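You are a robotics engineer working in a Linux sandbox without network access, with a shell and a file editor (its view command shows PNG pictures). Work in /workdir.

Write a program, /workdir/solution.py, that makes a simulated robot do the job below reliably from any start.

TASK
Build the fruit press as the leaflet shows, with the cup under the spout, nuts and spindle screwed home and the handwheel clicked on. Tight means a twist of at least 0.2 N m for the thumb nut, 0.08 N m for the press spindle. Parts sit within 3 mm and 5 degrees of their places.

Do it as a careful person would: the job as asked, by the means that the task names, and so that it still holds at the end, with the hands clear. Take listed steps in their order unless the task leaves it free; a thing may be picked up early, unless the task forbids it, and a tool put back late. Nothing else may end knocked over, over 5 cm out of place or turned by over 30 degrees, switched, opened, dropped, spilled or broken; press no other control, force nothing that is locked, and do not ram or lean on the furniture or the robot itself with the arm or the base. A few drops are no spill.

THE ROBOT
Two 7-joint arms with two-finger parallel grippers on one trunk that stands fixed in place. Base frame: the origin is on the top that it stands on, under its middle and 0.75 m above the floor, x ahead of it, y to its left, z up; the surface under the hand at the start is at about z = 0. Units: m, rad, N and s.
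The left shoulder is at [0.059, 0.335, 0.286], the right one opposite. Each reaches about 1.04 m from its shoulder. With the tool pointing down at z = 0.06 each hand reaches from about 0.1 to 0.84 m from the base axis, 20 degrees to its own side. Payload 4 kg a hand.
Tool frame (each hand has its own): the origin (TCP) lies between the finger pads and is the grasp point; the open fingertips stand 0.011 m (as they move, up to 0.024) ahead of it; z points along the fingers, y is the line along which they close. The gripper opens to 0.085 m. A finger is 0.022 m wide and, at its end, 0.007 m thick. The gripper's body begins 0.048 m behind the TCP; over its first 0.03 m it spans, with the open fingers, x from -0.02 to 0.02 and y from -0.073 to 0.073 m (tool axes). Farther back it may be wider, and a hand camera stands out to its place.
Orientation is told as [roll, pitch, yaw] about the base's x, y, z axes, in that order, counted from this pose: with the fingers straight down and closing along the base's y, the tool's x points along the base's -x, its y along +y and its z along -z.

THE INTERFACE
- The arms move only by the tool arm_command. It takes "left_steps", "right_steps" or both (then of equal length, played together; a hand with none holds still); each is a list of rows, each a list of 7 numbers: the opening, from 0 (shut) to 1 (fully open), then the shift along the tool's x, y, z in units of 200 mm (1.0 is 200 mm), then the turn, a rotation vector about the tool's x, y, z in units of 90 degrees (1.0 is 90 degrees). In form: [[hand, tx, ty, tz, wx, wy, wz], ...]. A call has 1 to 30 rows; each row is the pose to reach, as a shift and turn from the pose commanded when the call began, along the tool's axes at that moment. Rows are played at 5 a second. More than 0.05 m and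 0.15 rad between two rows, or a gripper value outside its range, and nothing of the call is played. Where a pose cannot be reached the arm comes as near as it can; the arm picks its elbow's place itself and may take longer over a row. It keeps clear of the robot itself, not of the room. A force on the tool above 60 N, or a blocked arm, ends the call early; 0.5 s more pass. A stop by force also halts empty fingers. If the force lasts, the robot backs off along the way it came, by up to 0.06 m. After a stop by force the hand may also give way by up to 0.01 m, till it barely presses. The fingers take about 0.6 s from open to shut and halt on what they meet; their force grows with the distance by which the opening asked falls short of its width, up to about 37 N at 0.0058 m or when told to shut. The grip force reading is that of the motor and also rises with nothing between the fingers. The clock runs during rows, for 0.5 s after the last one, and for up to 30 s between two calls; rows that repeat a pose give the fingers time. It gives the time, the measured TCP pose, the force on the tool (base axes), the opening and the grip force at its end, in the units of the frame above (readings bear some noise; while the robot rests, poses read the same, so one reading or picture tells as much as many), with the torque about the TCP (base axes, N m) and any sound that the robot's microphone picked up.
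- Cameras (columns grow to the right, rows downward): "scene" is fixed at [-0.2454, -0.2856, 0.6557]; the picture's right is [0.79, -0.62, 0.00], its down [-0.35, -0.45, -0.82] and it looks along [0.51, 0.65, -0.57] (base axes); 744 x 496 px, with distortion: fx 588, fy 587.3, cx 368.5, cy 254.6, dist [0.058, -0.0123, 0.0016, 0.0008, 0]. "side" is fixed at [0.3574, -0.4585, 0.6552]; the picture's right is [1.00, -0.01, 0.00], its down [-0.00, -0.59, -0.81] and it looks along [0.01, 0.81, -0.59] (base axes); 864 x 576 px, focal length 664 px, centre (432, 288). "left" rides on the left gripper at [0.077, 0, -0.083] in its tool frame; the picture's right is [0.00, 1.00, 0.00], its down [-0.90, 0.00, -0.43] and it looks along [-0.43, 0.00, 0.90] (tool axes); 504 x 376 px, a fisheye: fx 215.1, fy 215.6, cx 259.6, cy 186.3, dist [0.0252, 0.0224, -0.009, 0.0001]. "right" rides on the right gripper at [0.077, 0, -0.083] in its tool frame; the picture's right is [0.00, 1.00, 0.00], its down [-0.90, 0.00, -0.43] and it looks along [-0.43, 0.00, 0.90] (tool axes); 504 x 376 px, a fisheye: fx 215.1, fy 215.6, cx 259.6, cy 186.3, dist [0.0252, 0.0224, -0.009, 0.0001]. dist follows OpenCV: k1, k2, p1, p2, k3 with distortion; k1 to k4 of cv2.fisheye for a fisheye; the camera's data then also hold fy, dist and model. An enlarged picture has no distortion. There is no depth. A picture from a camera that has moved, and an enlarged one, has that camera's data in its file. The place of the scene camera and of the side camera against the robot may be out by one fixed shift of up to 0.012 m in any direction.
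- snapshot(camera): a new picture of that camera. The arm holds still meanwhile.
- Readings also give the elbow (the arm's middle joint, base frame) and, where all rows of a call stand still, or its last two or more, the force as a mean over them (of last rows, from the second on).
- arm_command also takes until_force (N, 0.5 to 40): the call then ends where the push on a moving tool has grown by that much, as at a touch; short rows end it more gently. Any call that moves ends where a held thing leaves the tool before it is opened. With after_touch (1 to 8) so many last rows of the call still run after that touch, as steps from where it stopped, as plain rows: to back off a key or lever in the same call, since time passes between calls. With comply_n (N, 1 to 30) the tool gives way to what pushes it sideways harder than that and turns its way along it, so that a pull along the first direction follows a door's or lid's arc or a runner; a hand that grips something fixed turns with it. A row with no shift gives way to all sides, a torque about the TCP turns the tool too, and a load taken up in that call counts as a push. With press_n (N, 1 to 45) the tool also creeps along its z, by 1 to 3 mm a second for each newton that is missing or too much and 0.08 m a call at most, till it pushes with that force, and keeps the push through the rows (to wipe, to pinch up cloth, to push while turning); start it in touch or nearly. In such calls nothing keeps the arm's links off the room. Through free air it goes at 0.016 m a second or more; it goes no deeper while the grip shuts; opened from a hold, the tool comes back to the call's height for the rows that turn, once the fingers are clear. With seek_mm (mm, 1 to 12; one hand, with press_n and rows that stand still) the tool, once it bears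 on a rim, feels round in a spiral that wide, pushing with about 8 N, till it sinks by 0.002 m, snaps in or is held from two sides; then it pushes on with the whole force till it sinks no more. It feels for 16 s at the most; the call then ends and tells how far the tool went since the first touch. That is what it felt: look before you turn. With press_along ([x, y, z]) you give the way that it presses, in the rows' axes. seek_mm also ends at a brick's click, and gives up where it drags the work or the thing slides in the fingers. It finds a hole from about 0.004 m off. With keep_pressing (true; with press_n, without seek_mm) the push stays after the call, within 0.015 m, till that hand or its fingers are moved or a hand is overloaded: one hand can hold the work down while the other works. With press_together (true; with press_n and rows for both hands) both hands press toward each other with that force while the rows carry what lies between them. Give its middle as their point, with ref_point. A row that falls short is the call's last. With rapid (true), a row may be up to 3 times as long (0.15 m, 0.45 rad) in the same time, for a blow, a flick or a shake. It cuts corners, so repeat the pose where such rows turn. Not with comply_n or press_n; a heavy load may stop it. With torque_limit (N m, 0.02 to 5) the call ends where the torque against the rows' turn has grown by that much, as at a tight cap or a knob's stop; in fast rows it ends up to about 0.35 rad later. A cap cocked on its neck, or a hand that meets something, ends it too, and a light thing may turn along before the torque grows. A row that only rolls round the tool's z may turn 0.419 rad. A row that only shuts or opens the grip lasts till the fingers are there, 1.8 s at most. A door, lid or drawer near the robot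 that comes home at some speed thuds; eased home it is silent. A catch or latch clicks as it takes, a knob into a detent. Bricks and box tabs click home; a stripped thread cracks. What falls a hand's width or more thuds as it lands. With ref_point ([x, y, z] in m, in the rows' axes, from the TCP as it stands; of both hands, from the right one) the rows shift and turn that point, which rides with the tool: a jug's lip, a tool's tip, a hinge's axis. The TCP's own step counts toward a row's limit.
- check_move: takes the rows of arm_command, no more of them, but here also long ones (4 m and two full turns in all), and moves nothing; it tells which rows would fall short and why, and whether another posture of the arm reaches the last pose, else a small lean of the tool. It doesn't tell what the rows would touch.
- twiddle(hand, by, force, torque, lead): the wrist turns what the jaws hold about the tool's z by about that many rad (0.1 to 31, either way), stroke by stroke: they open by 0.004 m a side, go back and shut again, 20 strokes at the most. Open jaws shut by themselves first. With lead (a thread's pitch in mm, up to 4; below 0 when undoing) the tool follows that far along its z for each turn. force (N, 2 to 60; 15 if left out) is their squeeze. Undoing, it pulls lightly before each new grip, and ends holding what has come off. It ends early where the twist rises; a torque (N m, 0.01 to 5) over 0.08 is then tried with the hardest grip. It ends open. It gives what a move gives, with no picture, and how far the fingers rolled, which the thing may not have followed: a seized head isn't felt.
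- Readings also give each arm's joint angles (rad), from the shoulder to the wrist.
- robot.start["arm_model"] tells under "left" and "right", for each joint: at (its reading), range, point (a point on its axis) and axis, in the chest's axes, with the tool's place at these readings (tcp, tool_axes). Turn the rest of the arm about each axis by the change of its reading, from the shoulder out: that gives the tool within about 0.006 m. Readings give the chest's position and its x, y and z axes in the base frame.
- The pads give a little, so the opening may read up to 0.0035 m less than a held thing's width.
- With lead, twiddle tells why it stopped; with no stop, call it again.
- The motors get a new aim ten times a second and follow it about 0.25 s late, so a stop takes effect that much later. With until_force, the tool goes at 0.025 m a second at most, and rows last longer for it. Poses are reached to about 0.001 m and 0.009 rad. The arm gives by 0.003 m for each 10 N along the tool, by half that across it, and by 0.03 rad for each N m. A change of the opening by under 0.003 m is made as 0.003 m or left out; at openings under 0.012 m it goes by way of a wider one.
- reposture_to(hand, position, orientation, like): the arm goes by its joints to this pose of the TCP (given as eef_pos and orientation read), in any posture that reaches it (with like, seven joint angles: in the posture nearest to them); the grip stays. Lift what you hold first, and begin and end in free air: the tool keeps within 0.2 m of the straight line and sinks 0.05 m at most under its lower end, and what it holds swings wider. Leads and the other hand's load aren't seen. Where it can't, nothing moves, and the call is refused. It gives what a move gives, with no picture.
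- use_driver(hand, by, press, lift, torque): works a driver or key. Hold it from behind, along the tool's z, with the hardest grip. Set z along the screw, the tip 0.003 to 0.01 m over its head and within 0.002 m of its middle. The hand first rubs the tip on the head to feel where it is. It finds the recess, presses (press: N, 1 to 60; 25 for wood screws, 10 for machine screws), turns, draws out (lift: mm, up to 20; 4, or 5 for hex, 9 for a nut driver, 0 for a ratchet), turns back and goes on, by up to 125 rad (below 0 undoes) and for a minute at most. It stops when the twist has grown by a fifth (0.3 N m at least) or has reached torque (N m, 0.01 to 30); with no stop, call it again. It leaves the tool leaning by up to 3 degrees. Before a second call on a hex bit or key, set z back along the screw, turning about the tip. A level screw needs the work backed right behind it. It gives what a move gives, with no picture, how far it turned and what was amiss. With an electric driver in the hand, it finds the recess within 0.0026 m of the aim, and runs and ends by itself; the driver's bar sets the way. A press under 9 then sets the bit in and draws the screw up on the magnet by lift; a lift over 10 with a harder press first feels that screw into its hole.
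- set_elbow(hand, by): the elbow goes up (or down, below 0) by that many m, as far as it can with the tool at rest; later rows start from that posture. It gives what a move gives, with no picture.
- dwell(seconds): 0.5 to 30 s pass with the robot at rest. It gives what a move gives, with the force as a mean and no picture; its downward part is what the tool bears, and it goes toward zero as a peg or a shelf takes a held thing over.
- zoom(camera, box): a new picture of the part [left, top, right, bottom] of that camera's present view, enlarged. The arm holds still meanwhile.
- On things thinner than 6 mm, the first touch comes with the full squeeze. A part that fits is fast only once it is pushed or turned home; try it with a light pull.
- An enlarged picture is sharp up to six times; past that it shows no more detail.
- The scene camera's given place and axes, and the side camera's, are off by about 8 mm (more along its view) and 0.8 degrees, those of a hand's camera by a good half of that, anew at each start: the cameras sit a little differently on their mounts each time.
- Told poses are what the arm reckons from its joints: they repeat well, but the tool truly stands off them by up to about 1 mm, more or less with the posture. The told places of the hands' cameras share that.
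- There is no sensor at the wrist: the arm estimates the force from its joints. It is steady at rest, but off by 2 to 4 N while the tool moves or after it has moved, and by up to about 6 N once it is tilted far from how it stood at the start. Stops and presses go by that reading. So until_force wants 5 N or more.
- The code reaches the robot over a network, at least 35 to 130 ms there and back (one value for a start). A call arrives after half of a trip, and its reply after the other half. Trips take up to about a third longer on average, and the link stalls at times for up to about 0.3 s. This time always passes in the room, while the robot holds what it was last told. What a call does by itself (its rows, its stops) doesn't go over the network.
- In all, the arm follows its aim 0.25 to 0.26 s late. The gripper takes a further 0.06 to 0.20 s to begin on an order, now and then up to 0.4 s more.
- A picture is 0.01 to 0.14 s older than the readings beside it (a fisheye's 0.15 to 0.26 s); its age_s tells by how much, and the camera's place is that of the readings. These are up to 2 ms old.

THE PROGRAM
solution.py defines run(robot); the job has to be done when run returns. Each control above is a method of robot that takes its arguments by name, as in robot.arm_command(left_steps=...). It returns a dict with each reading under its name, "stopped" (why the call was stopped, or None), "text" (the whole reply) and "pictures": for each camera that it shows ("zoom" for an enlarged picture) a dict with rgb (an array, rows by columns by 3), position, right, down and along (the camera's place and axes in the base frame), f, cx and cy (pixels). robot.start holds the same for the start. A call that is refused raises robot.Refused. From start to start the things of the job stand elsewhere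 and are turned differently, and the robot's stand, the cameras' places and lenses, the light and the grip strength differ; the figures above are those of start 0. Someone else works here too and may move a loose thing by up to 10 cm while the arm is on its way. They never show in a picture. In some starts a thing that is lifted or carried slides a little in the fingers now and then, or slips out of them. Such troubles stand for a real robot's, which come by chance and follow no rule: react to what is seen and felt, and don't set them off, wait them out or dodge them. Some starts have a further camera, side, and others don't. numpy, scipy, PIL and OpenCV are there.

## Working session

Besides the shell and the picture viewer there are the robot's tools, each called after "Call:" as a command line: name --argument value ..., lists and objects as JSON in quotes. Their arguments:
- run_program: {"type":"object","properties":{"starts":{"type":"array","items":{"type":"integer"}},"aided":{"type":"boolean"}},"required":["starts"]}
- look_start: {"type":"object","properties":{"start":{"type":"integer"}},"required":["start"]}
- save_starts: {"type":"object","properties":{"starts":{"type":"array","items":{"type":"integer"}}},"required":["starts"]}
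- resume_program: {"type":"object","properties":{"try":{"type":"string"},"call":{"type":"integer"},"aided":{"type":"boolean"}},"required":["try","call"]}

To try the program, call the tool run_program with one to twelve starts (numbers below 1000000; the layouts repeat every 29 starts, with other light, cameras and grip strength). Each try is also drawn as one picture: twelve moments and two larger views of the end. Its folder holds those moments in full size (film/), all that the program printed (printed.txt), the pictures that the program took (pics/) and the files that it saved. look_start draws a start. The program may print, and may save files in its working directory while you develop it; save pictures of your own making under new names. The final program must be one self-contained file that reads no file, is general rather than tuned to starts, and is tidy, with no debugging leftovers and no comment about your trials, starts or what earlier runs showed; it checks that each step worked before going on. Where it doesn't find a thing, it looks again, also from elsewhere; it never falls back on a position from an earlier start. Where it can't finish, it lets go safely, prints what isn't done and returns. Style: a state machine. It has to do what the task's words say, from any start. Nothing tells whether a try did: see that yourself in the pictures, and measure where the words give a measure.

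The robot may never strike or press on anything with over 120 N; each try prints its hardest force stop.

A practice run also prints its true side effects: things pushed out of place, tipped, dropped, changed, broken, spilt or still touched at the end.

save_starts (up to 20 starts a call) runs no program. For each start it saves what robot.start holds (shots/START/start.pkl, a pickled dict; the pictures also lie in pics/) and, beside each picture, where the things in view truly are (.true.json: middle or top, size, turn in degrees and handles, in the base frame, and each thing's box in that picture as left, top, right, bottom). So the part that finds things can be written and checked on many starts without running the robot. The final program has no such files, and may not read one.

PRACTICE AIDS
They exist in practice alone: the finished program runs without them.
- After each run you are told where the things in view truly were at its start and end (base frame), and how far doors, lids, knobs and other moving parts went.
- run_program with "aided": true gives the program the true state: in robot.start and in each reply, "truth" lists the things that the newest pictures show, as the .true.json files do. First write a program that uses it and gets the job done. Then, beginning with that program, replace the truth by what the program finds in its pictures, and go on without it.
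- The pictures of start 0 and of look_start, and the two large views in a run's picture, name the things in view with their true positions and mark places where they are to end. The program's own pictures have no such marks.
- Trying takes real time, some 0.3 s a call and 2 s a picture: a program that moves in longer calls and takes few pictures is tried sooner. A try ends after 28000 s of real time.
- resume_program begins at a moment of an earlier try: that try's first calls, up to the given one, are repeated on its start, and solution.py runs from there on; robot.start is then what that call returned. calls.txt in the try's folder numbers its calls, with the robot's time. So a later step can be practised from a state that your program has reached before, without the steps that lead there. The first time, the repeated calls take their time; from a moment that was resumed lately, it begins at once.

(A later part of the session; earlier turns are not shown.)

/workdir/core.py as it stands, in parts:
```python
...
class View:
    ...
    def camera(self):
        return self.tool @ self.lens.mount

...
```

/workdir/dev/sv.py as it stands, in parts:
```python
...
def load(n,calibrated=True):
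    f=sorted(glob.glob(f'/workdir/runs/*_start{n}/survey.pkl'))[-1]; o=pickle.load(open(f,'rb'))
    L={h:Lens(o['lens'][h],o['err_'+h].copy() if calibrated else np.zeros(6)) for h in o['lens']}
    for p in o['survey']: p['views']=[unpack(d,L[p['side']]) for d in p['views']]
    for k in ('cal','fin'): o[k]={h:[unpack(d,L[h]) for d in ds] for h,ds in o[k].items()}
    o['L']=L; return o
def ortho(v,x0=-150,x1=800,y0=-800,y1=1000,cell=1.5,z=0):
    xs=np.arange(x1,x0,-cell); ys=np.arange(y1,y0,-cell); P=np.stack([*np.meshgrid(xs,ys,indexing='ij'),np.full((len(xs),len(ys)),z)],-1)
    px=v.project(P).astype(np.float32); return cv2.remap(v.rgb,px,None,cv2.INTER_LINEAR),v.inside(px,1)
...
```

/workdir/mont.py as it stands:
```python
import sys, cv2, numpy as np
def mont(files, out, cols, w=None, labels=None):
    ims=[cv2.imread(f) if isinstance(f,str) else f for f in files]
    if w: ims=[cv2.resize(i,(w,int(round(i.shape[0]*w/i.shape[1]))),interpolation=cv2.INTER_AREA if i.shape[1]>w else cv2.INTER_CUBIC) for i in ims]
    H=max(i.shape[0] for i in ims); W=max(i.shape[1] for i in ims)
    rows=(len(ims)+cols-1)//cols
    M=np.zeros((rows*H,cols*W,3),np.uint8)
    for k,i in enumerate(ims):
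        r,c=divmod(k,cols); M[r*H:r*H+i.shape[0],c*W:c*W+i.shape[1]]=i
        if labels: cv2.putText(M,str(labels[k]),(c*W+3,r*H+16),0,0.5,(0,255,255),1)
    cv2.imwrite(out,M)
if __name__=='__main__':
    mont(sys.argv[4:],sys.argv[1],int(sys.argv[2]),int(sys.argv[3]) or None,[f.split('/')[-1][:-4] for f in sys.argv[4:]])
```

```bash
cd /workdir; cat src/e_space.py src/f_parts.py; cat x0.py
```

```text
# ----------------------------------------------------------------------------------- free space

MAP_ORIGIN, MAP_CELL, MAP_SIZE = np.array([-160.0, -900.0]), 2.5, (400, 780)
MAST = np.array([0, 0, 90.0]), np.array([-330, 0, 900.0])


def cells_of(points):
    """Row and column of the map's cell under each point."""
    cells = np.rint((points[..., :2] - MAP_ORIGIN) / MAP_CELL).astype(int)
    return cells[..., 0].clip(0, MAP_SIZE[0] - 1), cells[..., 1].clip(0, MAP_SIZE[1] - 1)


def height_map(things):
    """The height of the highest solid over each cell."""
    heights = np.zeros(MAP_SIZE, np.float32)
    solids = [apply(pose, vertices) for shape, pose in things for vertices, _ in shape.solids]
    for vertices in sorted(solids, key=lambda solid: solid[:, 2].max()):
        hull = cv2.convexHull(np.column_stack(cells_of(vertices)[::-1]).astype(np.int32))
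        cv2.fillConvexPoly(heights, hull, float(vertices[:, 2].max()))
    return heights


def hand_skin(gap):
    return np.r_[gripper_shape(float(round(gap))).skin, CAMERA_BODY.skin]


def links(side, joints):
    """The arm's column, upper arm, forearm and wrist, each as two ends and a radius."""
    elbow, wrist, tool = forward(side, joints)
    shoulder = SHOULDERS[side]
    return [(shoulder * (1, 1, 0), shoulder, 52), (shoulder, elbow, 60), (elbow, wrist, 56), (wrist, apply(tool, (0, 0, -150)), 48)]


class Space:
    """The room that one arm has: among the things on the table, the walls, the mast and the other arm."""

    LAYER, CEILING, AMPLE = 4.0, 360.0, 60.0

    def __init__(self, heights, walls, postures):
        self.walls, self.postures = walls, postures
        layers, taken, beside = [], None, None
        for z in np.arange(0, self.CEILING, self.LAYER):
            if taken is None or (taken != (heights > z + 1)).any():
                taken = heights > z + 1
                beside = cv2.distanceTransform(np.uint8(~taken), cv2.DIST_L2, 5)
                beside = np.uint8(np.clip(beside - 0.5, 0, self.AMPLE / MAP_CELL) * MAP_CELL)
            layers.append(np.minimum(beside, layers[-1] + np.uint8(self.LAYER)) if layers else beside)
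        self.field = np.array(layers)

    def distances(self, points):
        """From each point to the nearest thing or wall."""
        layer = (points[..., 2] / self.LAYER).astype(int).clip(0, len(self.field) - 1)
        found = self.field[(layer, *cells_of(points))].astype(float)
        return np.minimum(found, (self.walls[:, 2] - points[..., :2] @ self.walls[:, :2].T).min(-1))

    def around(self, points):
        """The room around a body; below zero by how much of it is inside something."""
        distances = self.distances(points)
        return distances.min() - 0.2 * (distances <= 0).sum()

    def for_posture(self, side, joints, skin):
        """The room around an arm whose hand has this skin."""
        own, other = links(side, joints), [link for name in SHOULDERS if name != side for link in links(name, self.postures[name])]
        points = apply(forward(side, joints)[2], skin)
        rooms = [self.around(points), 3 * points[:, 2].min() + 12]
        spine = np.concatenate([np.linspace(a, b, 7) for a, b, _ in own[1:]])
        radii = np.repeat([radius for _, _, radius in own[1:]], 7)
        rooms.append((self.walls[:, 2] - spine[1:, :2] @ self.walls[:, :2].T - radii[1:, None]).min())
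        rooms.append((self.distances(spine[7:]) - radii[7:]).min() + 25)
        for a, b, radius in [*other, (*MAST, 25)]:
            rooms.append((distance_to_segment(spine, a, b) - radii).min() - radius)
        for a, b, radius in [*other, (*MAST, 25), *own[:2]]:
            rooms.append(distance_to_segment(points[::9], a, b).min() - radius)
        return min(rooms)

    def reach(self, side, tool, skin):
        """The posture with most room and ease for a tool pose, and that room; None if there is none."""
        options = []
        for swivel in (0, 20, -20, 40, -40):
            joints = posture(side, tool, swivel)
            if joints is not None:
                options.append((joints, self.for_posture(side, joints, skin)))
                if not swivel and options[0][1] > 8 and strain(joints) < 1:
                    break
        return max(options, key=lambda option: min(option[1], 15) - strain(option[0]), default=None)

    def passable(self, side, start, end, skin, margin):
        """Whether the way between two postures has the margin, or near its ends at least the room that they have."""
        count = int(norm((end - start) * (700, 600, 400, 500, 300, 330, 130)) / 14) + 2
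        ends = [self.for_posture(side, joints, skin) - 1 for joints in (start, end)]
        for k in np.random.default_rng(0).permutation(count - 1) + 1:
            needed = min(margin, ends[0] + 1.5 * (k - 1), ends[1] + 1.5 * (count - k - 1))
            if self.for_posture(side, start + (end - start) * k / count, skin) < needed:
                return False
        return True

    def routes(self, side, start, end, skin):
        """Ways from one posture to another, short and roomy ones first: a straight rise, then postures to swing through.

        The last posture may lie straight above the end.
        """
        def stations(joints):
            tool, swivel = forward(side, joints)[2], swivel_of(side, joints)
            found = [(0, [joints])]
            for height in (50, 100, 160, 230):
                lifted = posture(side, raised(tool, height), swivel)
                if lifted is None or abs(lifted - found[-1][1][0]).max() > 0.7:
                    break
                found.append((height, [lifted]))
            drawn_up = [np.r_[joints[0], lean, 0, bend, 0, wrist, joints[6]] for lean, bend, wrist in ((0.15, 1.25, 1.74), (0.3, 0.7, 1.6))]
            return found + [(height, [*path, high]) for height, path in found[::2] for high in drawn_up]

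        @functools.lru_cache(maxsize=None)
        def clear(a, b, margin):
            return self.passable(side, np.array(a), np.array(b), skin, margin)

        found = [(rise, [*up, *down[::-1]], (rise + drop) / 400) for rise, up in stations(start) for drop, down in stations(end)]
        found.sort(key=lambda way: way[2] + abs(np.diff(way[1], axis=0)).max(1).sum() + 0.4 * len(way[1]))
        for margin in (28, 12, 3):
            for rise, path, _ in found:
                if all(clear(tuple(a), tuple(b), margin) for a, b in zip(path, path[1:])):
                    yield rise, path[1:]


def strain(joints):
    """A cost for joints near their limits and for an elbow that is swung out."""
    slack = np.array([0.45, 0.2, 0.3, 0.2, 0.3, 0.2, 0.6])
    return 6 * (np.clip(1 - (JOINT_LIMITS - abs(joints)) / slack, 0, None) ** 2).sum() + 3 * abs(joints[2]) + 4 * max(0.5 - joints[3], 0) + 6 * max(0.35 - abs(joints[5]), 0)


# ---------------------------------------------------------------------------------------- parts


@dataclass(eq=False)
class Grip:
    """A way to hold a part: the tool's pose in the part's frame and the openings shut and apart."""

    tool: np.ndarray
    width: float
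    opening: float
    pitch: float
    cost: float


def grips_at(point, yaw, lowest, width, play, pitches=(0, 12, -12, 24, -24, 36, 48), cost=0.0):
    """Grips with the pads on a point and the fingers reaching down to the lowest height, with and without a lean."""
    found = []
    for pitch in pitches:
        sine, cosine = abs(np.sin(np.radians(pitch))), np.cos(np.radians(pitch))
        inset = (point[2] - lowest - 10 * sine) / cosine
        tool = shift(*point) @ pointing(yaw, pitch) @ shift(z=inset - fingertip(width))
        found.append(Grip(tool, width, min(width + 2 * play, FULL_OPENING), pitch, cost + abs(pitch) / 6))
    return found


def pan_grips():
    return [grip for azimuth in (180, 120, -120, 60, -60) for yaw in (90, -90)
            for grip in grips_at((*spun((60.6, 0), azimuth), 18), azimuth + yaw, 11.5, 3.5, 2, (0, 15, -15, 30))]


def hoop_grips():
    return [grip for yaw in (120, -60) for grip in grips_at((*spun((42.5, 0), 30), 13), yaw, 6, 12, 5)]


def stave_grips():
    by_faces = grips_at((0, 0, 62), 0, 52, 8, 7, (0, 12, -12, 24, -24, 36))
    return by_faces + grips_at((0, 0, 62), 90, 52, 36, 6, (0, 12, -12, 24, -24, 36), cost=3)


def spindle_grips():
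    """Along the axis for screwing, and aslant for taking it from where it lies."""
    found = grips_at((0, 0, 35), 0, 28, 28, 8, (0,))
    for pitch in (30, -30, 40, -40, 50, -50, 60, -60):
        found.append(Grip(shift(z=33.5) @ pointing(0, pitch) @ shift(z=5 - fingertip(28)), 28, 44, pitch, 2))
    return found


@dataclass(eq=False)
class Kind:
    """A sort of thing: its shape, how often it repeats itself round its z axis, and its grips."""

    name: str
    shape: Shape
    symmetry: int
    grips: list = field(default_factory=list)

    @property
    def turns(self):
        return [turn("z", 360 * k / self.symmetry) for k in range(self.symmetry)]


ROUND = 24
STAND = Kind("stand", stand_shape(), 1)
LEAFLET = Kind("leaflet", leaflet_shape(), 1)
RACK = Kind("rack", rack_shape(), 2)
HOLDER = Kind("holder", collar_shape(26, 7.4, 30), ROUND)
CUP = Kind("cup", cup_shape(), ROUND, grips_at((0, 0, 27), 0, 14, 42, 9))
PAN = Kind("pan", pan_shape(), 1, pan_grips())
STAVE = Kind("stave", stave_shape(), 2, stave_grips())
HOOP = Kind("hoop", hoop_shape(), 6, hoop_grips())
PLUNGER = Kind("plunger", plunger_shape(), ROUND, grips_at((0, 0, 70), 0, 61, 18, 8))
YOKE = Kind("yoke", yoke_shape(), 2, grips_at((0, 0, 10), 0, 3, 30, 8))
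NUT = Kind("nut", collar_shape(13.8, 4.2, 16), ROUND, grips_at((0, 0, 10), 0, 3, 27.6, 8))
SPINDLE = Kind("spindle", spindle_shape(), ROUND, spindle_grips())
WHEEL = Kind("handwheel", wheel_shape(), ROUND, grips_at((0, 0, 9), 0, 3, 54, 9))


@dataclass(eq=False)
class Thing:
    kind: Kind
    pose: np.ndarray

    @property
    def body(self):
        return self.kind.shape, self.pose

    @property
    def middle(self):
        return apply(self.pose, self.kind.shape.centre)


import pickle,time,os,sys
np.set_printoptions(precision=2,suppress=True,linewidth=200)
def draw(v,items,others=(),reach=1):
    im=np.ascontiguousarray(v.rgb[...,::-1]).copy()
    for shape,pose in items:
        oth=[o for o in [*others,*items,v.gripper] if o[1] is not pose]
        m=Matches(v,shape,pose,reach,oth); ok=m.agreeing(pose)
        for u,k in zip(v.project(apply(pose,m.points)),ok): cv2.circle(im,tuple(int(a) for a in np.round(u*16)),14,(0,255,0) if k else (255,0,255),-1,cv2.LINE_AA,4)
    return im
def show(T): return np.r_[T[:3,3],np.degrees(Rotation.from_matrix(T[:3,:3]).as_euler('xyz'))]
def diff(A,B):
    d=untwist(inv(A)@B); return np.r_[d[:3],np.degrees(d[3:])]
FLAT=(8,8,1,.1,.1,5); FREE=(3,3,3,3,3,3)
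class X:
    def __init__(s,robot,state=None):
        s.robot=robot; s.n=0; s.log=[]
        if state:
            st=pickle.load(open(state,'rb')); robot.start.setdefault('pictures',{})
            for h in st['lens']: robot.start['pictures'][h]=st['lens'][h][0]
        s.H={h:Hand(robot,h) for h in SHOULDERS}
        K={k.name:k for k in (STAND,LEAFLET,RACK,HOLDER,CUP,PAN,STAVE,HOOP,PLUNGER,YOKE,NUT,SPINDLE,WHEEL)}
        if state:
            for h in s.H: s.H[h].lens.error=st['lens'][h][1]
            s.T={n:Thing(K[k],p) for n,(k,p) in st['T'].items()}
        else:
            s.T=dict(stand=Thing(STAND,flat(437,73.5,183)),leaflet=Thing(LEAFLET,flat(532,50,0)),rack=Thing(RACK,flat(299,-197.5,-95)),cup=Thing(CUP,flat(194,294,0)),pan=Thing(PAN,flat(440,356,50)),
              hoop=Thing(HOOP,flat(158,150,-51)),plunger=Thing(PLUNGER,flat(447,-131,0)),yoke=Thing(YOKE,flat(154,-106,-109)),nut0=Thing(NUT,flat(269,36,0)),nut1=Thing(NUT,flat(164,40,0)),
              spindle=Thing(SPINDLE,flat(493,-244,145,14)@turn('y',90)@shift(z=-28)),wheel=Thing(WHEEL,flat(560,-362,0)),holder=Thing(HOLDER,flat(*HOLD,0)))
            for k in range(6): s.T[f'stave{k}']=Thing(STAVE,s.T['rack'].pose@RACK_SLOTS[k])
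        s.walls=np.array([[0,1,500.],[1,0,720]])
    def save(s,name):
        pickle.dump(dict(lens={h:(H.lens.data,H.lens.error) for h,H in s.H.items()},T={n:(t.kind.name,t.pose) for n,t in s.T.items()}),open('/workdir/tmp/'+name+'.pkl' if False else name+'.pkl','wb'))
        pickle.dump(s.log,open('views.pkl','wb')); print('SAVED',name,'t',max(s.H['left'].reply['time_s'],s.H['right'].reply['time_s']))
    def space(s,without=()):
        return Space(height_map([t.body for t in s.T.values() if t not in without]+[(Shape().rod(55,0,110),shift()),(Shape().prism(rectangle(200,450,-500,-330),0,110),shift())]),s.walls,{h:H.joints for h,H in s.H.items()})
    def travel(s,H,q,load=None,sp=None):
        t=time.time(); sp=sp or s.space([load[0]] if load else [])
        skin=hand_skin(H.gap)
        if load: skin=np.r_[skin,apply(load[1],load[0].kind.shape.skin)]
        for rise,route in sp.routes(H.side,H.joints,q,skin):
            t=time.time()-t
            if rise: H.move(raised(H.aim,rise),settle=0)
            for j in route:
                a=H.joints; n=int(max(abs(j-a)[:6].max()/0.9,abs(j-a)[6]/2.5))+1
                for k in range(1,n+1):
                    st=H.swing(a+(j-a)*k/n)
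                    if st: print('   SWING STOP',st); raise RuntimeError(st)
            if norm(H.aim[:3,3]-forward(H.side,q)[2][:3,3])>5: H.move(forward(H.side,q)[2])
            return
        raise RuntimeError('no route')
    def goto(s,H,tool,load=None):
        sp=s.space([load[0]] if load else []); r=sp.reach(H.side,tool,hand_skin(H.gap)); s.travel(H,r[0],load,sp)
    def park(s,h):
        if abs(s.H[h].joints-PARKED).max()>.05: s.travel(s.H[h],PARKED)
    def use(s,h):
        s.park('left' if h=='right' else 'right'); return s.H[h]
    def pic(s,v,items,tag,others=()):
        s.n+=1; cv2.imwrite(f'v{s.n:03d}_{tag}.png',draw(v,items,others)); s.log.append((tag,dict(v.__dict__,lens=v.lens.error.copy()),[p for _,p in items],{n:(t.kind.name,t.pose) for n,t in s.T.items()}))
    def near(s,t): return [o.body for o in s.T.values() if o is not t and o.kind is not LEAFLET and norm(o.middle-t.middle)<t.kind.shape.radius+o.kind.shape.radius+80]
    def measure(s,H,t,doubt=FLAT,reaches=(4,3,2,1.5,1,.7),v=None,tag='',axes=np.eye(4),rad=None):
        v=v or (H.look(*rad) if rad else H.look(t.middle,t.kind.shape.radius+10))
        P,sc=fit(t.kind.shape,t.pose,[v],doubt,reaches,s.near(t),axes); print('  measure',t.kind.name,tag,'d',diff(t.pose,P),'->',show(P),'sc %.2f'%sc); t.pose=P
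        s.pic(v,[t.body],t.kind.name+tag,s.near(t)); return v
    def calibrate(s,h):
        H=s.use(h); S=s.T['stand']; vs=[]; fs=[]
        b=np.degrees(np.arctan2(*(S.pose[:3,3]-SHOULDERS[h])[1::-1]))
        for yaw,pitch,dist,g in((b+60,20,330,85),(b+140,0,300,50),(b+220,25,360,20),(b+300,5,290,85)):
            R=pointing(yaw,pitch); cam=R@CAMERA_MOUNT; aim=apply(S.pose,(15,0,60)); tool=frame(aim-dist*(cam[:3,2]*.95-cam[:3,1]*-.25)-cam[:3,3],R[:3,:3])
            H.set_opening(g); s.goto(H,tool)
            vs.append(H.look(S.middle,150)); fs.append(H.look(apply(H.tool,(11,0,0)),g/2+22))
        S.pose=calibrate(H.lens,[],S.kind.shape,S.pose,vs,(10,8,6,4,3)); S.pose=calibrate(H.lens,fs,S.kind.shape,S.pose,vs,(3,2,1.5,1,1,.7))
        print('calib',h,H.lens.error*[1,1,1,1e3,1e3,1e3],show(S.pose))
        for v in vs: s.pic(v,[S.body],'cal')
        for v in fs: s.pic(v,[v.gripper],'fin')
    def plan(s,t,goals,hands=('left','right'),keep=lambda g:True):
        t0=time.time(); sp=s.space([t]); best=None
        for h in hands:
            sp.postures={k:PARKED for k in s.H}
            for g in t.kind.grips:
                if not keep(g): continue
                skin=hand_skin(g.opening); ends=[]
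                for poses in([t.pose],goals):
                    o=[]
                    for P in poses:
                        for R in t.kind.turns:
                            tool=P@R@g.tool
                            if tool[2,2]>-.3 or abs(tool[2,1])>.1: continue
                            r=sp.reach(h,tool,skin); r2=r and sp.reach(h,raised(tool,90),skin)
                            if r2: o.append((strain(r[0])+strain(r2[0])/2+max(12-min(r[1],r2[1]),0)*1.5,r[1],P,R))
                    ends.append(min(o,key=lambda e:e[0],default=None))
                if ends[0] and ends[1]:
                    c=g.cost+ends[0][0]+ends[1][0]
                    if not best or c<best[0]: best=(c,h,g,ends)
        c,h,g,e=best; print('plan',t.kind.name,h,'cost %.1f'%c,'pitch',g.pitch,'w',g.width,'room',e[0][1],e[1][1],'%.1fs'%(time.time()-t0))
        t.pose=t.pose@e[0][3]; return h,g,e[1][2]@e[1][3]
    def rep(s,H,tag): print('  ',tag,'stop',(H.reply['stopped'] or '')[:70],'F',H.force,'gap',round(H.gap,1),'aim-err',diff(H.aim,H.tool),'z',round(H.tool[2,3],1),{k:v for k,v in H.reply.items() if 'sound' in k},'|',H.reply['text'].split('time_s')[0][:400].replace('\n',' '))
    def pick(s,t,h,g,lift=40,axes=np.eye(4)):
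        H=s.use(h); H.set_opening(g.opening); s.goto(H,raised(t.pose@g.tool,80))
        d=FLAT if t.kind.symmetry!=ROUND or t.kind is SPINDLE else (8,8,1,.1,.1,.01)
        ax=frame((0,0,0),t.pose[:3,:3].T)
        s.measure(H,t,d,(8,6,4,3,2,1.5,1,.7),tag='_far',axes=ax)
        H.move(raised(t.pose@g.tool,25)); s.measure(H,t,d,tag='_near',axes=ax); H.home_in(raised(t.pose@g.tool,25))
        H.move(shift(z=-25)@H.aim,pace=5,until_force=12); s.rep(H,'down')
        H.set_opening(0); s.rep(H,'shut'); hold=inv(H.tool)@t.pose
        H.move(raised(H.aim,lift),pace=10); s.rep(H,'lift'); t.pose=H.tool@hold
        s.measure(H,t,(3,3,3,6,6,3),(8,6,4,3,2,1.5,1,.7),tag='_held',axes=g.tool); hold=inv(H.tool)@t.pose; print('   in hand',diff(inv(g.tool),hold))
        return H,hold
    def hover(s,H,t,hold,goal,ref,h0,rad=None,rd=(3,3,1,.1,.1,1)):
        rel=inv(ref.pose)@goal
        s.goto(H,raised(goal,h0+35)@inv(hold),(t,hold)); t.pose=H.tool@hold; assert H.gap>1.5,'slipped'; s.measure(H,ref,rd,tag='_ref',rad=rad)
        H.home_in(raised(ref.pose@rel,h0)@inv(hold)); t.pose=H.tool@hold
        s.measure(H,ref,rd,(2,1.5,1,.7),tag='_ref2',rad=rad); s.measure(H,t,FREE,(3,2,1.5,1,.7),tag='_hov',axes=inv(hold)); hold=inv(H.tool)@t.pose
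        goal=ref.pose@rel; H.home_in(raised(goal,h0)@inv(hold)); print('   aligned',diff(raised(goal,h0),H.tool@hold))
        return hold,goal
    def lower(s,H,t,hold,goal,extra=3,f=8):
        H.move(raised(H.aim,goal[2,3]-(H.tool@hold)[2,3]-extra),pace=3,until_force=f); s.rep(H,'lower'); t.pose=H.tool@hold; print('   at',diff(goal,t.pose))
    def release(s,H,t,g,up=45,doubt=(2,2,2,2,2,2)):
        H.set_opening(g.opening); s.rep(H,'open'); H.move(raised(H.aim,up),pace=10); s.rep(H,'up'); s.measure(H,t,doubt,(3,2,1.5,1,.7),tag='_end')
HOLD=(423,-264)
```

```bash
cd /workdir; cat dev/sv.py dev/s1.py dev/lay.py x1.py; ls dev; ls runs | tail -30
```

```text
import sys,pickle,glob; sys.path.insert(0,'/workdir'); sys.path.insert(0,'/workdir/dev')
from core import *
from mont import mont
from lay import truth
np.set_printoptions(precision=2,suppress=True,linewidth=200)
def unpack(d,lens):
    v=View.__new__(View); v.tool,v.gap,v.focal,v.middle,v.lens=d['tool'],d['gap'],d['focal'],d['middle'],lens; v.rgb=cv2.imdecode(d['png'],1); return v
def load(n,calibrated=True):
    f=sorted(glob.glob(f'/workdir/runs/*_start{n}/survey.pkl'))[-1]; o=pickle.load(open(f,'rb'))
    L={h:Lens(o['lens'][h],o['err_'+h].copy() if calibrated else np.zeros(6)) for h in o['lens']}
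    for p in o['survey']: p['views']=[unpack(d,L[p['side']]) for d in p['views']]
    for k in ('cal','fin'): o[k]={h:[unpack(d,L[h]) for d in ds] for h,ds in o[k].items()}
    o['L']=L; return o
def ortho(v,x0=-150,x1=800,y0=-800,y1=1000,cell=1.5,z=0):
    xs=np.arange(x1,x0,-cell); ys=np.arange(y1,y0,-cell); P=np.stack([*np.meshgrid(xs,ys,indexing='ij'),np.full((len(xs),len(ys)),z)],-1)
    px=v.project(P).astype(np.float32); return cv2.remap(v.rgb,px,None,cv2.INTER_LINEAR),v.inside(px,1)
NAMES={'press stand':STAND,'juice cup':CUP,'juice pan':PAN,'oak stave':STAVE,'basket hoop':HOOP,'press plunger':PLUNGER,'press yoke':YOKE,'thumb nut':NUT,'press spindle':SPINDLE,'handwheel':WHEEL}
def true_things(n):
    import re
    f=sorted(glob.glob(f'/workdir/runs/*_start{n}/survey.pkl'))[-1]
    out=[]
    for t in truth(n):
        if t['name'] not in NAMES: continue
        k=NAMES[t['name']]; x,y,z=np.array(t['centre'])*1000; a=t['yaw']
        P={STAND:flat(x,y,a-90)@shift(-30),PAN:flat(x,y,a-90)@shift(-12),HOOP:flat(x,y,a+30),STAVE:flat(x,y,a,12),SPINDLE:flat(x,y,a+180,14)@turn('y',90)@shift(z=-27)}.get(k,flat(x,y,a))
        out.append(Thing(k,P))
    return out
def show(T): return np.r_[T[:3,3],np.degrees(Rotation.from_matrix(T[:3,:3]).as_euler('xyz'))]
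def draw(v,items,others=(),reach=1):
    im=np.ascontiguousarray(v.rgb[...,::-1]).copy()
    for shape,pose in items:
        oth=[o for o in [*others,*items,v.gripper] if o[1] is not pose]
        m=Matches(v,shape,pose,reach,oth); ok=m.agreeing(pose)
        for u,k in zip(v.project(apply(pose,m.points)),ok): cv2.circle(im,tuple(int(a) for a in np.round(u*16)),14,(0,255,0) if k else (255,0,255),-1,cv2.LINE_AA,4)
    return im
if __name__=='__main__':
    o=load(int(sys.argv[1])); ims=[]
    for p in o['survey']:
        im=0
        for v in p['views']:
            a,m=ortho(v); im=np.where(m[...,None],a,im)
        ims.append(np.uint8(im)[...,::-1].copy())
    mont(ims,'/workdir/tmp/m.png',2,None,[p['side'] for p in o['survey']])
from sv import *
ims=[]; labs=[]
for n in map(int,sys.argv[1:]):
    o=load(n); im=0; best=1e9
    xs=np.arange(800,-150,-2.5); ys=np.arange(1000,-700,-2.5); G=np.stack(np.meshgrid(xs,ys,indexing='ij'),-1)
    for p in o['survey']:
        for v in p['views']:
            a,m=ortho(v,y0=-700,cell=2.5); d=np.where(m,norm(G-v.camera[:2,3],axis=-1),1e9); im=np.where((d<best)[...,None],a,im); best=np.minimum(best,d)
    ims.append(np.uint8(im)[...,::-1].copy()); labs.append(n)
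mont(ims,'/workdir/tmp/m.png',3,None,labs)
import json,glob,numpy as np,cv2,sys,pickle
sys.path.insert(0,'/workdir')
from mont import mont
def truth(n):
    T={}
    for f in glob.glob(f'/workdir/shots/{n}/pics/*.true.json'):
        for t in json.load(open(f))['things']:
            T[(t['name'],tuple(np.round(t['centre'],2)))]=t
    return list(T.values())
if __name__=='__main__':
  ims=[]
  for n in range(20):
    im=np.full((330,480,3),255,np.uint8)
    P=lambda x,y:(int(240+ (0.25-y)*330),int(290-x*330))
    for y in(.33,-.33):
        cv2.circle(im,P(.06,y),15,(0,0,0),1); cv2.circle(im,P(.06,y),int(.245*330),(200,200,200),1); cv2.circle(im,P(.06,y),int(.72*330),(200,200,200),1)
    cv2.circle(im,P(0,0),16,(0,0,0),-1)
    for t in truth(n):
        c=t['centre']; s=t['size']; a=np.radians(t['yaw'])
        if t['tilt']>45: s=[s[2],s[0]]
        R=np.array([[np.cos(a),-np.sin(a)],[np.sin(a),np.cos(a)]])
        pts=np.array([P(*(R@[i*s[0]/2,j*s[1]/2]+c[:2])) for i,j in((1,1),(1,-1),(-1,-1),(-1,1))])
        cv2.polylines(im,[pts],True,(255,0,0),1); 
        if 'stave' not in t['name']: cv2.putText(im,t['name'].split()[-1][:4],P(c[0],c[1]+.03),0,.35,(0,0,200))
    ims.append(im)
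  mont(ims,'/workdir/tmp/m.png',4,None,list(range(20)))
sys.path.insert(0,'/workdir/dev')
import json,glob
def start_truth(robot):
    for n in range(20):
        s=pickle.load(open(f'/workdir/shots/{n}/start.pkl','rb'))
        if s['left_eef_pos']==robot.start['left_eef_pos'] and s['right_eef_pos']==robot.start['right_eef_pos']: return n
    return min(range(20),key=lambda n:norm(np.array(pickle.load(open(f'/workdir/shots/{n}/start.pkl','rb'))['left_joint angles'])-robot.start['left_joint angles']))
PARK={'left':np.array([.15,0,0,.6,0,1.3,0]),'right':np.array([0,0,0,.6,0,1.3,0])}
def pack(v,side): return dict(side=side,tool=v.tool,gap=v.gap,focal=v.focal,middle=v.middle,png=cv2.imencode('.png',v.rgb)[1])
def run(robot):
    s=X(robot); n=start_truth(robot); from lay import truth
    st=[t for t in truth(n) if 'stand' in t['name']][0]; yaw=st['yaw']-90
    S=Thing(STAND,flat(st['centre'][0]*1000,st['centre'][1]*1000,yaw)@shift(-30)); s.T=dict(stand=S,leaflet=Thing(LEAFLET,flat(S.pose[0,3]+95,S.pose[1,3]-30,0)))
    s.walls=np.array([[0,1,max(S.pose[1,3]+430,425)],[1,0,700]]); out=dict(n=n,survey=[],cal={},fin={},lens={h:H.lens.data for h,H in s.H.items()})
    s.park=lambda h: s.travel(s.H[h],PARK[h]) if s.H[h].tool[2,3]<750 else None
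    try:
        for h,H in s.H.items(): H.move(raised(H.aim,400-H.aim[2,3]))
        s.park('right')
        for h,y,far in (('left',100,1),('left',290,0),('left',500,1),('left',700,0),('right',-80,0),('right',-300,1)):
            if y>s.walls[0,2]-110: continue
            H=s.use(h); pitch,d=(0,540) if far else (18,620)
            R=pointing(180,pitch); cam=np.array([440,y,0])-d*R[:3,2]; tool=frame(cam-R[:3,:3]@CAMERA_MOUNT[:3,3],R[:3,:3]); s.goto(H,tool)
            vs=[View(robot.zoom(camera=h,box=[a,b,a+120,b+120])['pictures']['zoom'],H.lens,H.tool[:3,3],H.gap) for a in (90,200,310) for b in (0,110)]
            out['survey'].append(dict(side=h,joints={k:G.joints for k,G in s.H.items()},views=[pack(v,h) for v in vs]))
        for h in ('right','left'):
            H=s.use(h); b=np.degrees(np.arctan2(*(S.pose[:3,3]-SHOULDERS[h])[1::-1])); vs=[]; fs=[]; sp=s.space()
            for yaw,dist,g in((b+60,330,85),(b+140,410,50),(b+220,330,20),(b+300,410,85)):
                H.set_opening(g); o=[]
                for pitch in (0,12,-12,24):
                    cam=pointing(yaw,pitch)@CAMERA_MOUNT; cam[:3,3]=apply(S.pose,(15,0,60))-dist*cam[:3,2]; r=sp.reach(h,cam@inv(CAMERA_MOUNT),hand_skin(g))
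                    if r: o.append((strain(r[0])+abs(pitch)/6-min(r[1],20),pitch,r))
                if not o: continue
                c,pitch,r=min(o,key=lambda e:e[0]); s.travel(H,r[0])
                vs.append(H.look(S.middle,150)); fs.append(H.look(apply(H.tool,(11,0,0)),g/2+22))
            out['cal'][h]=[pack(v,h) for v in vs]; out['fin'][h]=[pack(v,h) for v in fs]
            S.pose=calibrate(H.lens,[],S.kind.shape,S.pose,vs,(10,8,6,4,3)); S.pose=calibrate(H.lens,fs,S.kind.shape,S.pose,vs,(3,2,1.5,1,1,.7))
            out['err_'+h]=H.lens.error
    finally: pickle.dump(out,open('survey.pkl','wb'))
__pycache__
ba.py
c1.py
chk.py
f1.py
fix5.pkl
lay.py
m1.py
m2.py
m3.py
m4.py
m5.py
s0.py
s1.py
s2.py
sv.py
t1.py
t2.py
t3.py
vis0.py
018_start34
019_start34
020_start34
021_start34
022_start34
023_start11
023_start12
023_start3
023_start8
024_start0
024_start1
024_start10
024_start11
024_start2
024_start3
024_start4
024_start5
024_start6
024_start7
024_start8
024_start9
025_start12
025_start13
025_start14
025_start15
025_start16
025_start17
025_start18
025_start19
025_start9
```

```bash
cd /workdir; sed -n '/def screw/,/^def run/p' runs/022_start34/solution.py; sed -n '/^def run/,$p' runs/022_start34/solution.py
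```

```text
def screw(s,H,t,lead,torque,opening,n=40):
    base=frame(H.tool[:3,3],pointing(yaw_of(H.tool@DOWN))[:3,:3]); base[:2,3]=t.pose[:2,3]; by=np.pi/2; drop=H.tool[2,3]-t.pose[2,3]
    for k in range(n):
        z=H.tool[2,3]; t0=H.reply['time_s']
        st=H.call('twiddle',hand=H.side,by=by,lead=lead,torque=torque); x=H.reply['text']; H.opening=opening
        print('TW',k,st,'|',x.split('chest axes')[1][54:].replace('\n',' '),'dz %.1f'%(H.tool[2,3]-z),'dt %.0f'%(H.reply['time_s']-t0),H.gap,H.force,show(H.tool@DOWN),H.joints)
        if k%2==0 or st: s.measure(H,t,(1,1,5,1,1,.01),(4,3,2,1.5,1,.7),tag='_tw')
        base[2,3]=H.tool[2,3] if k%2 else t.pose[2,3]+drop
        if st: break
        H.play([base@turn('z',a) for a in np.linspace(90,-90,9)]+[base@turn('z',-90)]); by=np.pi
        print('    back',H.reply['stopped'],diff(H.aim,H.tool),H.joints)
    H.move(raised(H.aim,50))
def neutral(h,g,goal,t):
    return min((abs(j[6]),a,goal@turn('z',a)) for a in range(0,360,15) for j in [posture(h,goal@turn('z',a)@g.tool)] if j is not None)[2]
def run(robot):
def run(robot):
    s=X(robot,'/workdir/runs/020_start34/end.pkl'); T=s.T; s.keys=set(robot.start)
    try:
        S=T['stand']; Y=T['yoke']; H=s.H['left']; t=T['spindle']; g=t.kind.grips[0]
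        Y.pose=flat(437,72.6,-87,165); t.pose=flat(437,72.4,0,172.4)
        t.pose=neutral('left',g,t.pose,t); H.set_opening(g.opening); s.goto(H,raised(t.pose@g.tool,60))
        s.measure(H,Y,(3,3,1,.1,.1,1),tag='y',rad=(Y.middle,110)); s.measure(H,t,(2,2,2,3,3,.01),(3,2,1.5,1,.7),tag='_far')
        H.home_in(raised(frame(t.pose[:3,3],turn('z',yaw_of(t.pose))[:3,:3])@g.tool,25)); s.measure(H,t,(2,2,2,3,3,.01),(3,2,1.5,1,.7),tag='_near')
        H.move(raised(H.aim,-25),pace=5,until_force=12); s.rep(H,'down')
        screw(s,H,t,3,.15,40,40)
        s.measure(H,t,FREE,tag='_sp'); s.measure(H,T['plunger'],FREE,tag='_pl'); s.save('s_spindle')
        sp=t; t=T['wheel']; goal=frame(sp.pose[:3,3])@shift(z=41)
        h,g,goal=s.plan(t,[goal],keep=lambda g:g.pitch==0); H,hold=s.pick(t,h,g,40)
        hold,goal=s.hover(H,t,hold,goal,sp,22,rad=(apply(goal,(0,0,0)),60),rd=(3,3,1,.1,.1,.01))
        s.lower(H,t,hold,goal,3); s.save('s_low'); print(H.reply['text'].split('chest axes')[1][54:])
        for f in (10,20,30,38):
            H.play([H.aim]*8,press_n=f); s.rep(H,'press %d'%f); print(H.reply['text'].split('chest axes')[1][54:],[k for k in H.reply if k not in s.keys]); t.pose=H.tool@hold
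            s.measure(H,t,FREE,(3,2,1.5,1,.7),tag='_p'); s.measure(H,Y,(3,3,2,.1,.1,1),tag='y',rad=(Y.middle,110))
    finally: s.save('end')
```

View /workdir/start0/pics/000_scene.png

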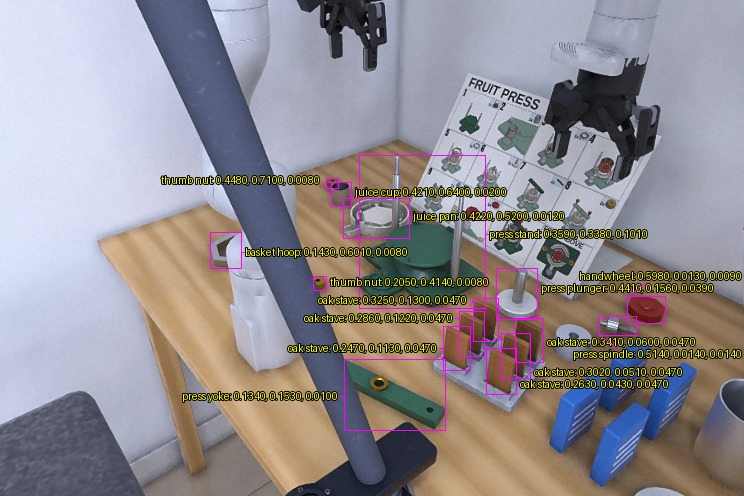

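```bash
cd /workdir/dev; python3 s1.py 0 1 2 3 4 5; python3 -c "
import cv2; print(cv2.imread('/workdir/tmp/m.png').shape)"; cat ../mont.py
```

```text
(760, 2040, 3)
import sys, cv2, numpy as np
def mont(files, out, cols, w=None, labels=None):
    ims=[cv2.imread(f) if isinstance(f,str) else f for f in files]
    if w: ims=[cv2.resize(i,(w,int(round(i.shape[0]*w/i.shape[1]))),interpolation=cv2.INTER_AREA if i.shape[1]>w else cv2.INTER_CUBIC) for i in ims]
    H=max(i.shape[0] for i in ims); W=max(i.shape[1] for i in ims)
    rows=(len(ims)+cols-1)//cols
    M=np.zeros((rows*H,cols*W,3),np.uint8)
    for k,i in enumerate(ims):
        r,c=divmod(k,cols); M[r*H:r*H+i.shape[0],c*W:c*W+i.shape[1]]=i
        if labels: cv2.putText(M,str(labels[k]),(c*W+3,r*H+16),0,0.5,(0,255,255),1)
    cv2.imwrite(out,M)
if __name__=='__main__':
    mont(sys.argv[4:],sys.argv[1],int(sys.argv[2]),int(sys.argv[3]) or None,[f.split('/')[-1][:-4] for f in sys.argv[4:]])
```

View /workdir/tmp/m.png

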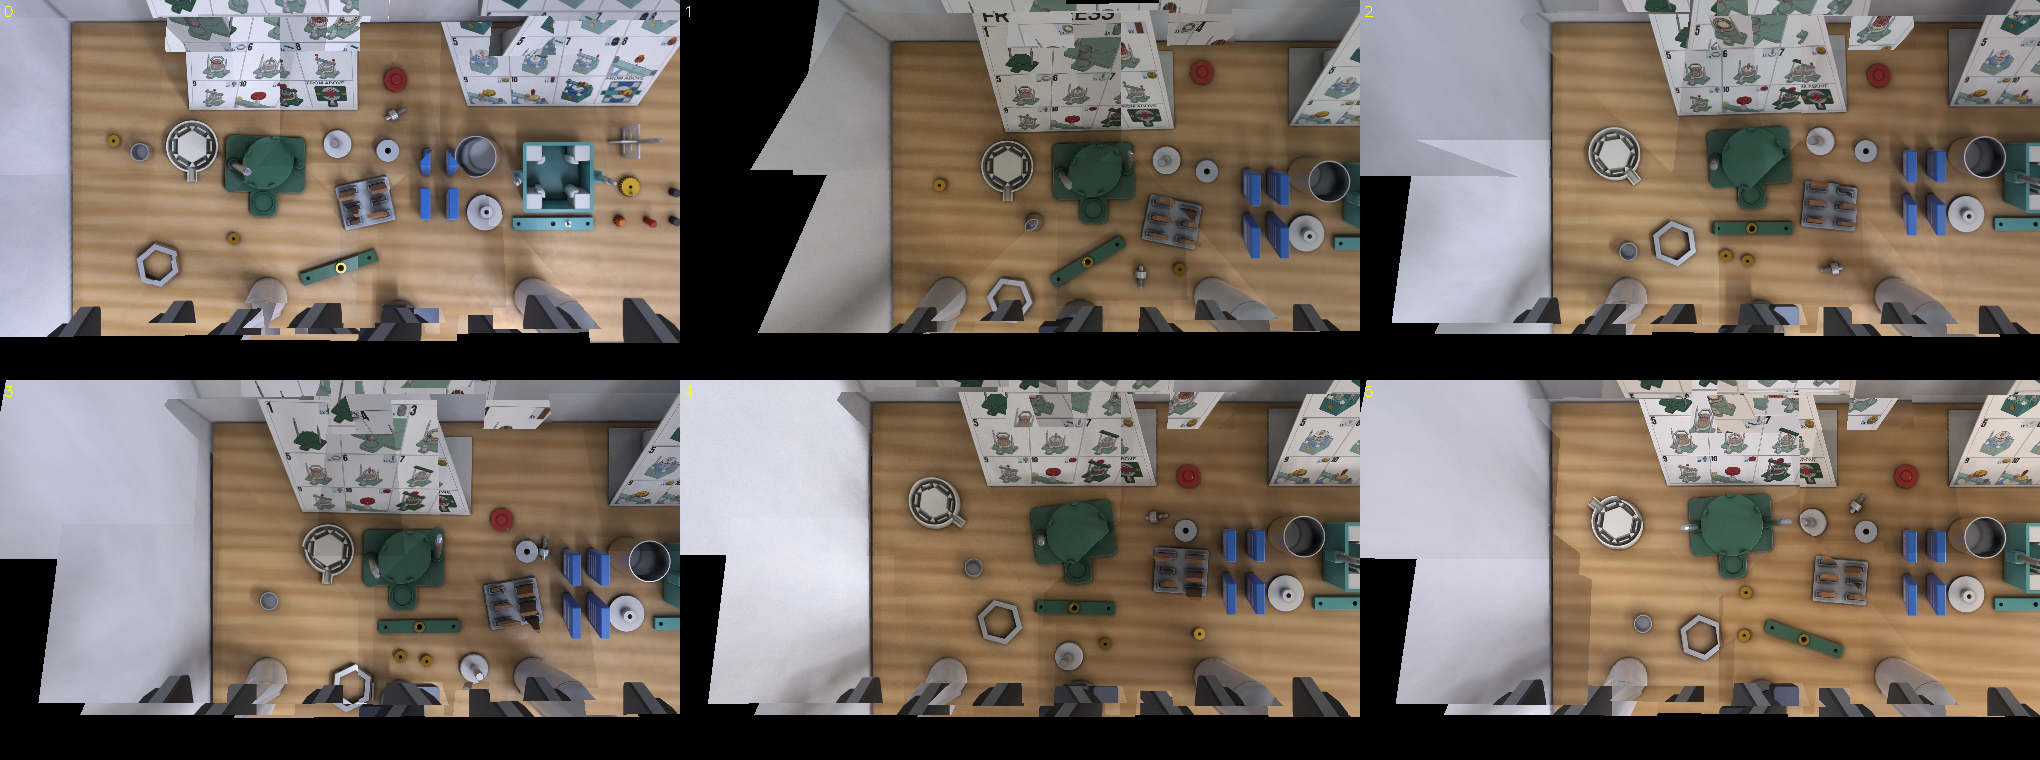

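```bash
cd /workdir/dev; cat > s3.py <<'E'
from sv import *
# virtual wide view of the leaflet from two lookouts
o=load(5); ims=[]
for p in o['survey'][:5]:
    im=0
    for v in p['views']:
        a,m=ortho(v,x0=350,x1=1150,y0=-600,y1=600,cell=2); im=np.where(m[...,None],a,im)
    ims.append(np.uint8(im)[...,::-1].copy()); print(p['side'],p['views'][0].camera[:3,3])
mont(ims,'/workdir/tmp/m.png',3,None,[p['side'] for p in o['survey']])
E
python3 s3.py; python3 - <<'E'
import json
d=json.load(open('/workdir/shots/5/pics/000_scene.true.json')); print(d.keys()); print([t['name'] for t in d['things']])
E
```

```text
left [436.18  96.82 532.87]
left [246.97 286.91 581.58]
right [250.24 -77.13 586.33]
right [ 441.44 -296.82  537.57]
dict_keys(['time_s', 'things'])
['press stand', 'juice cup', 'juice pan', 'oak stave', 'oak stave', 'oak stave', 'oak stave', 'oak stave', 'oak stave', 'basket hoop', 'press plunger', 'press yoke', 'thumb nut', 'thumb nut', 'press spindle', 'handwheel']
```

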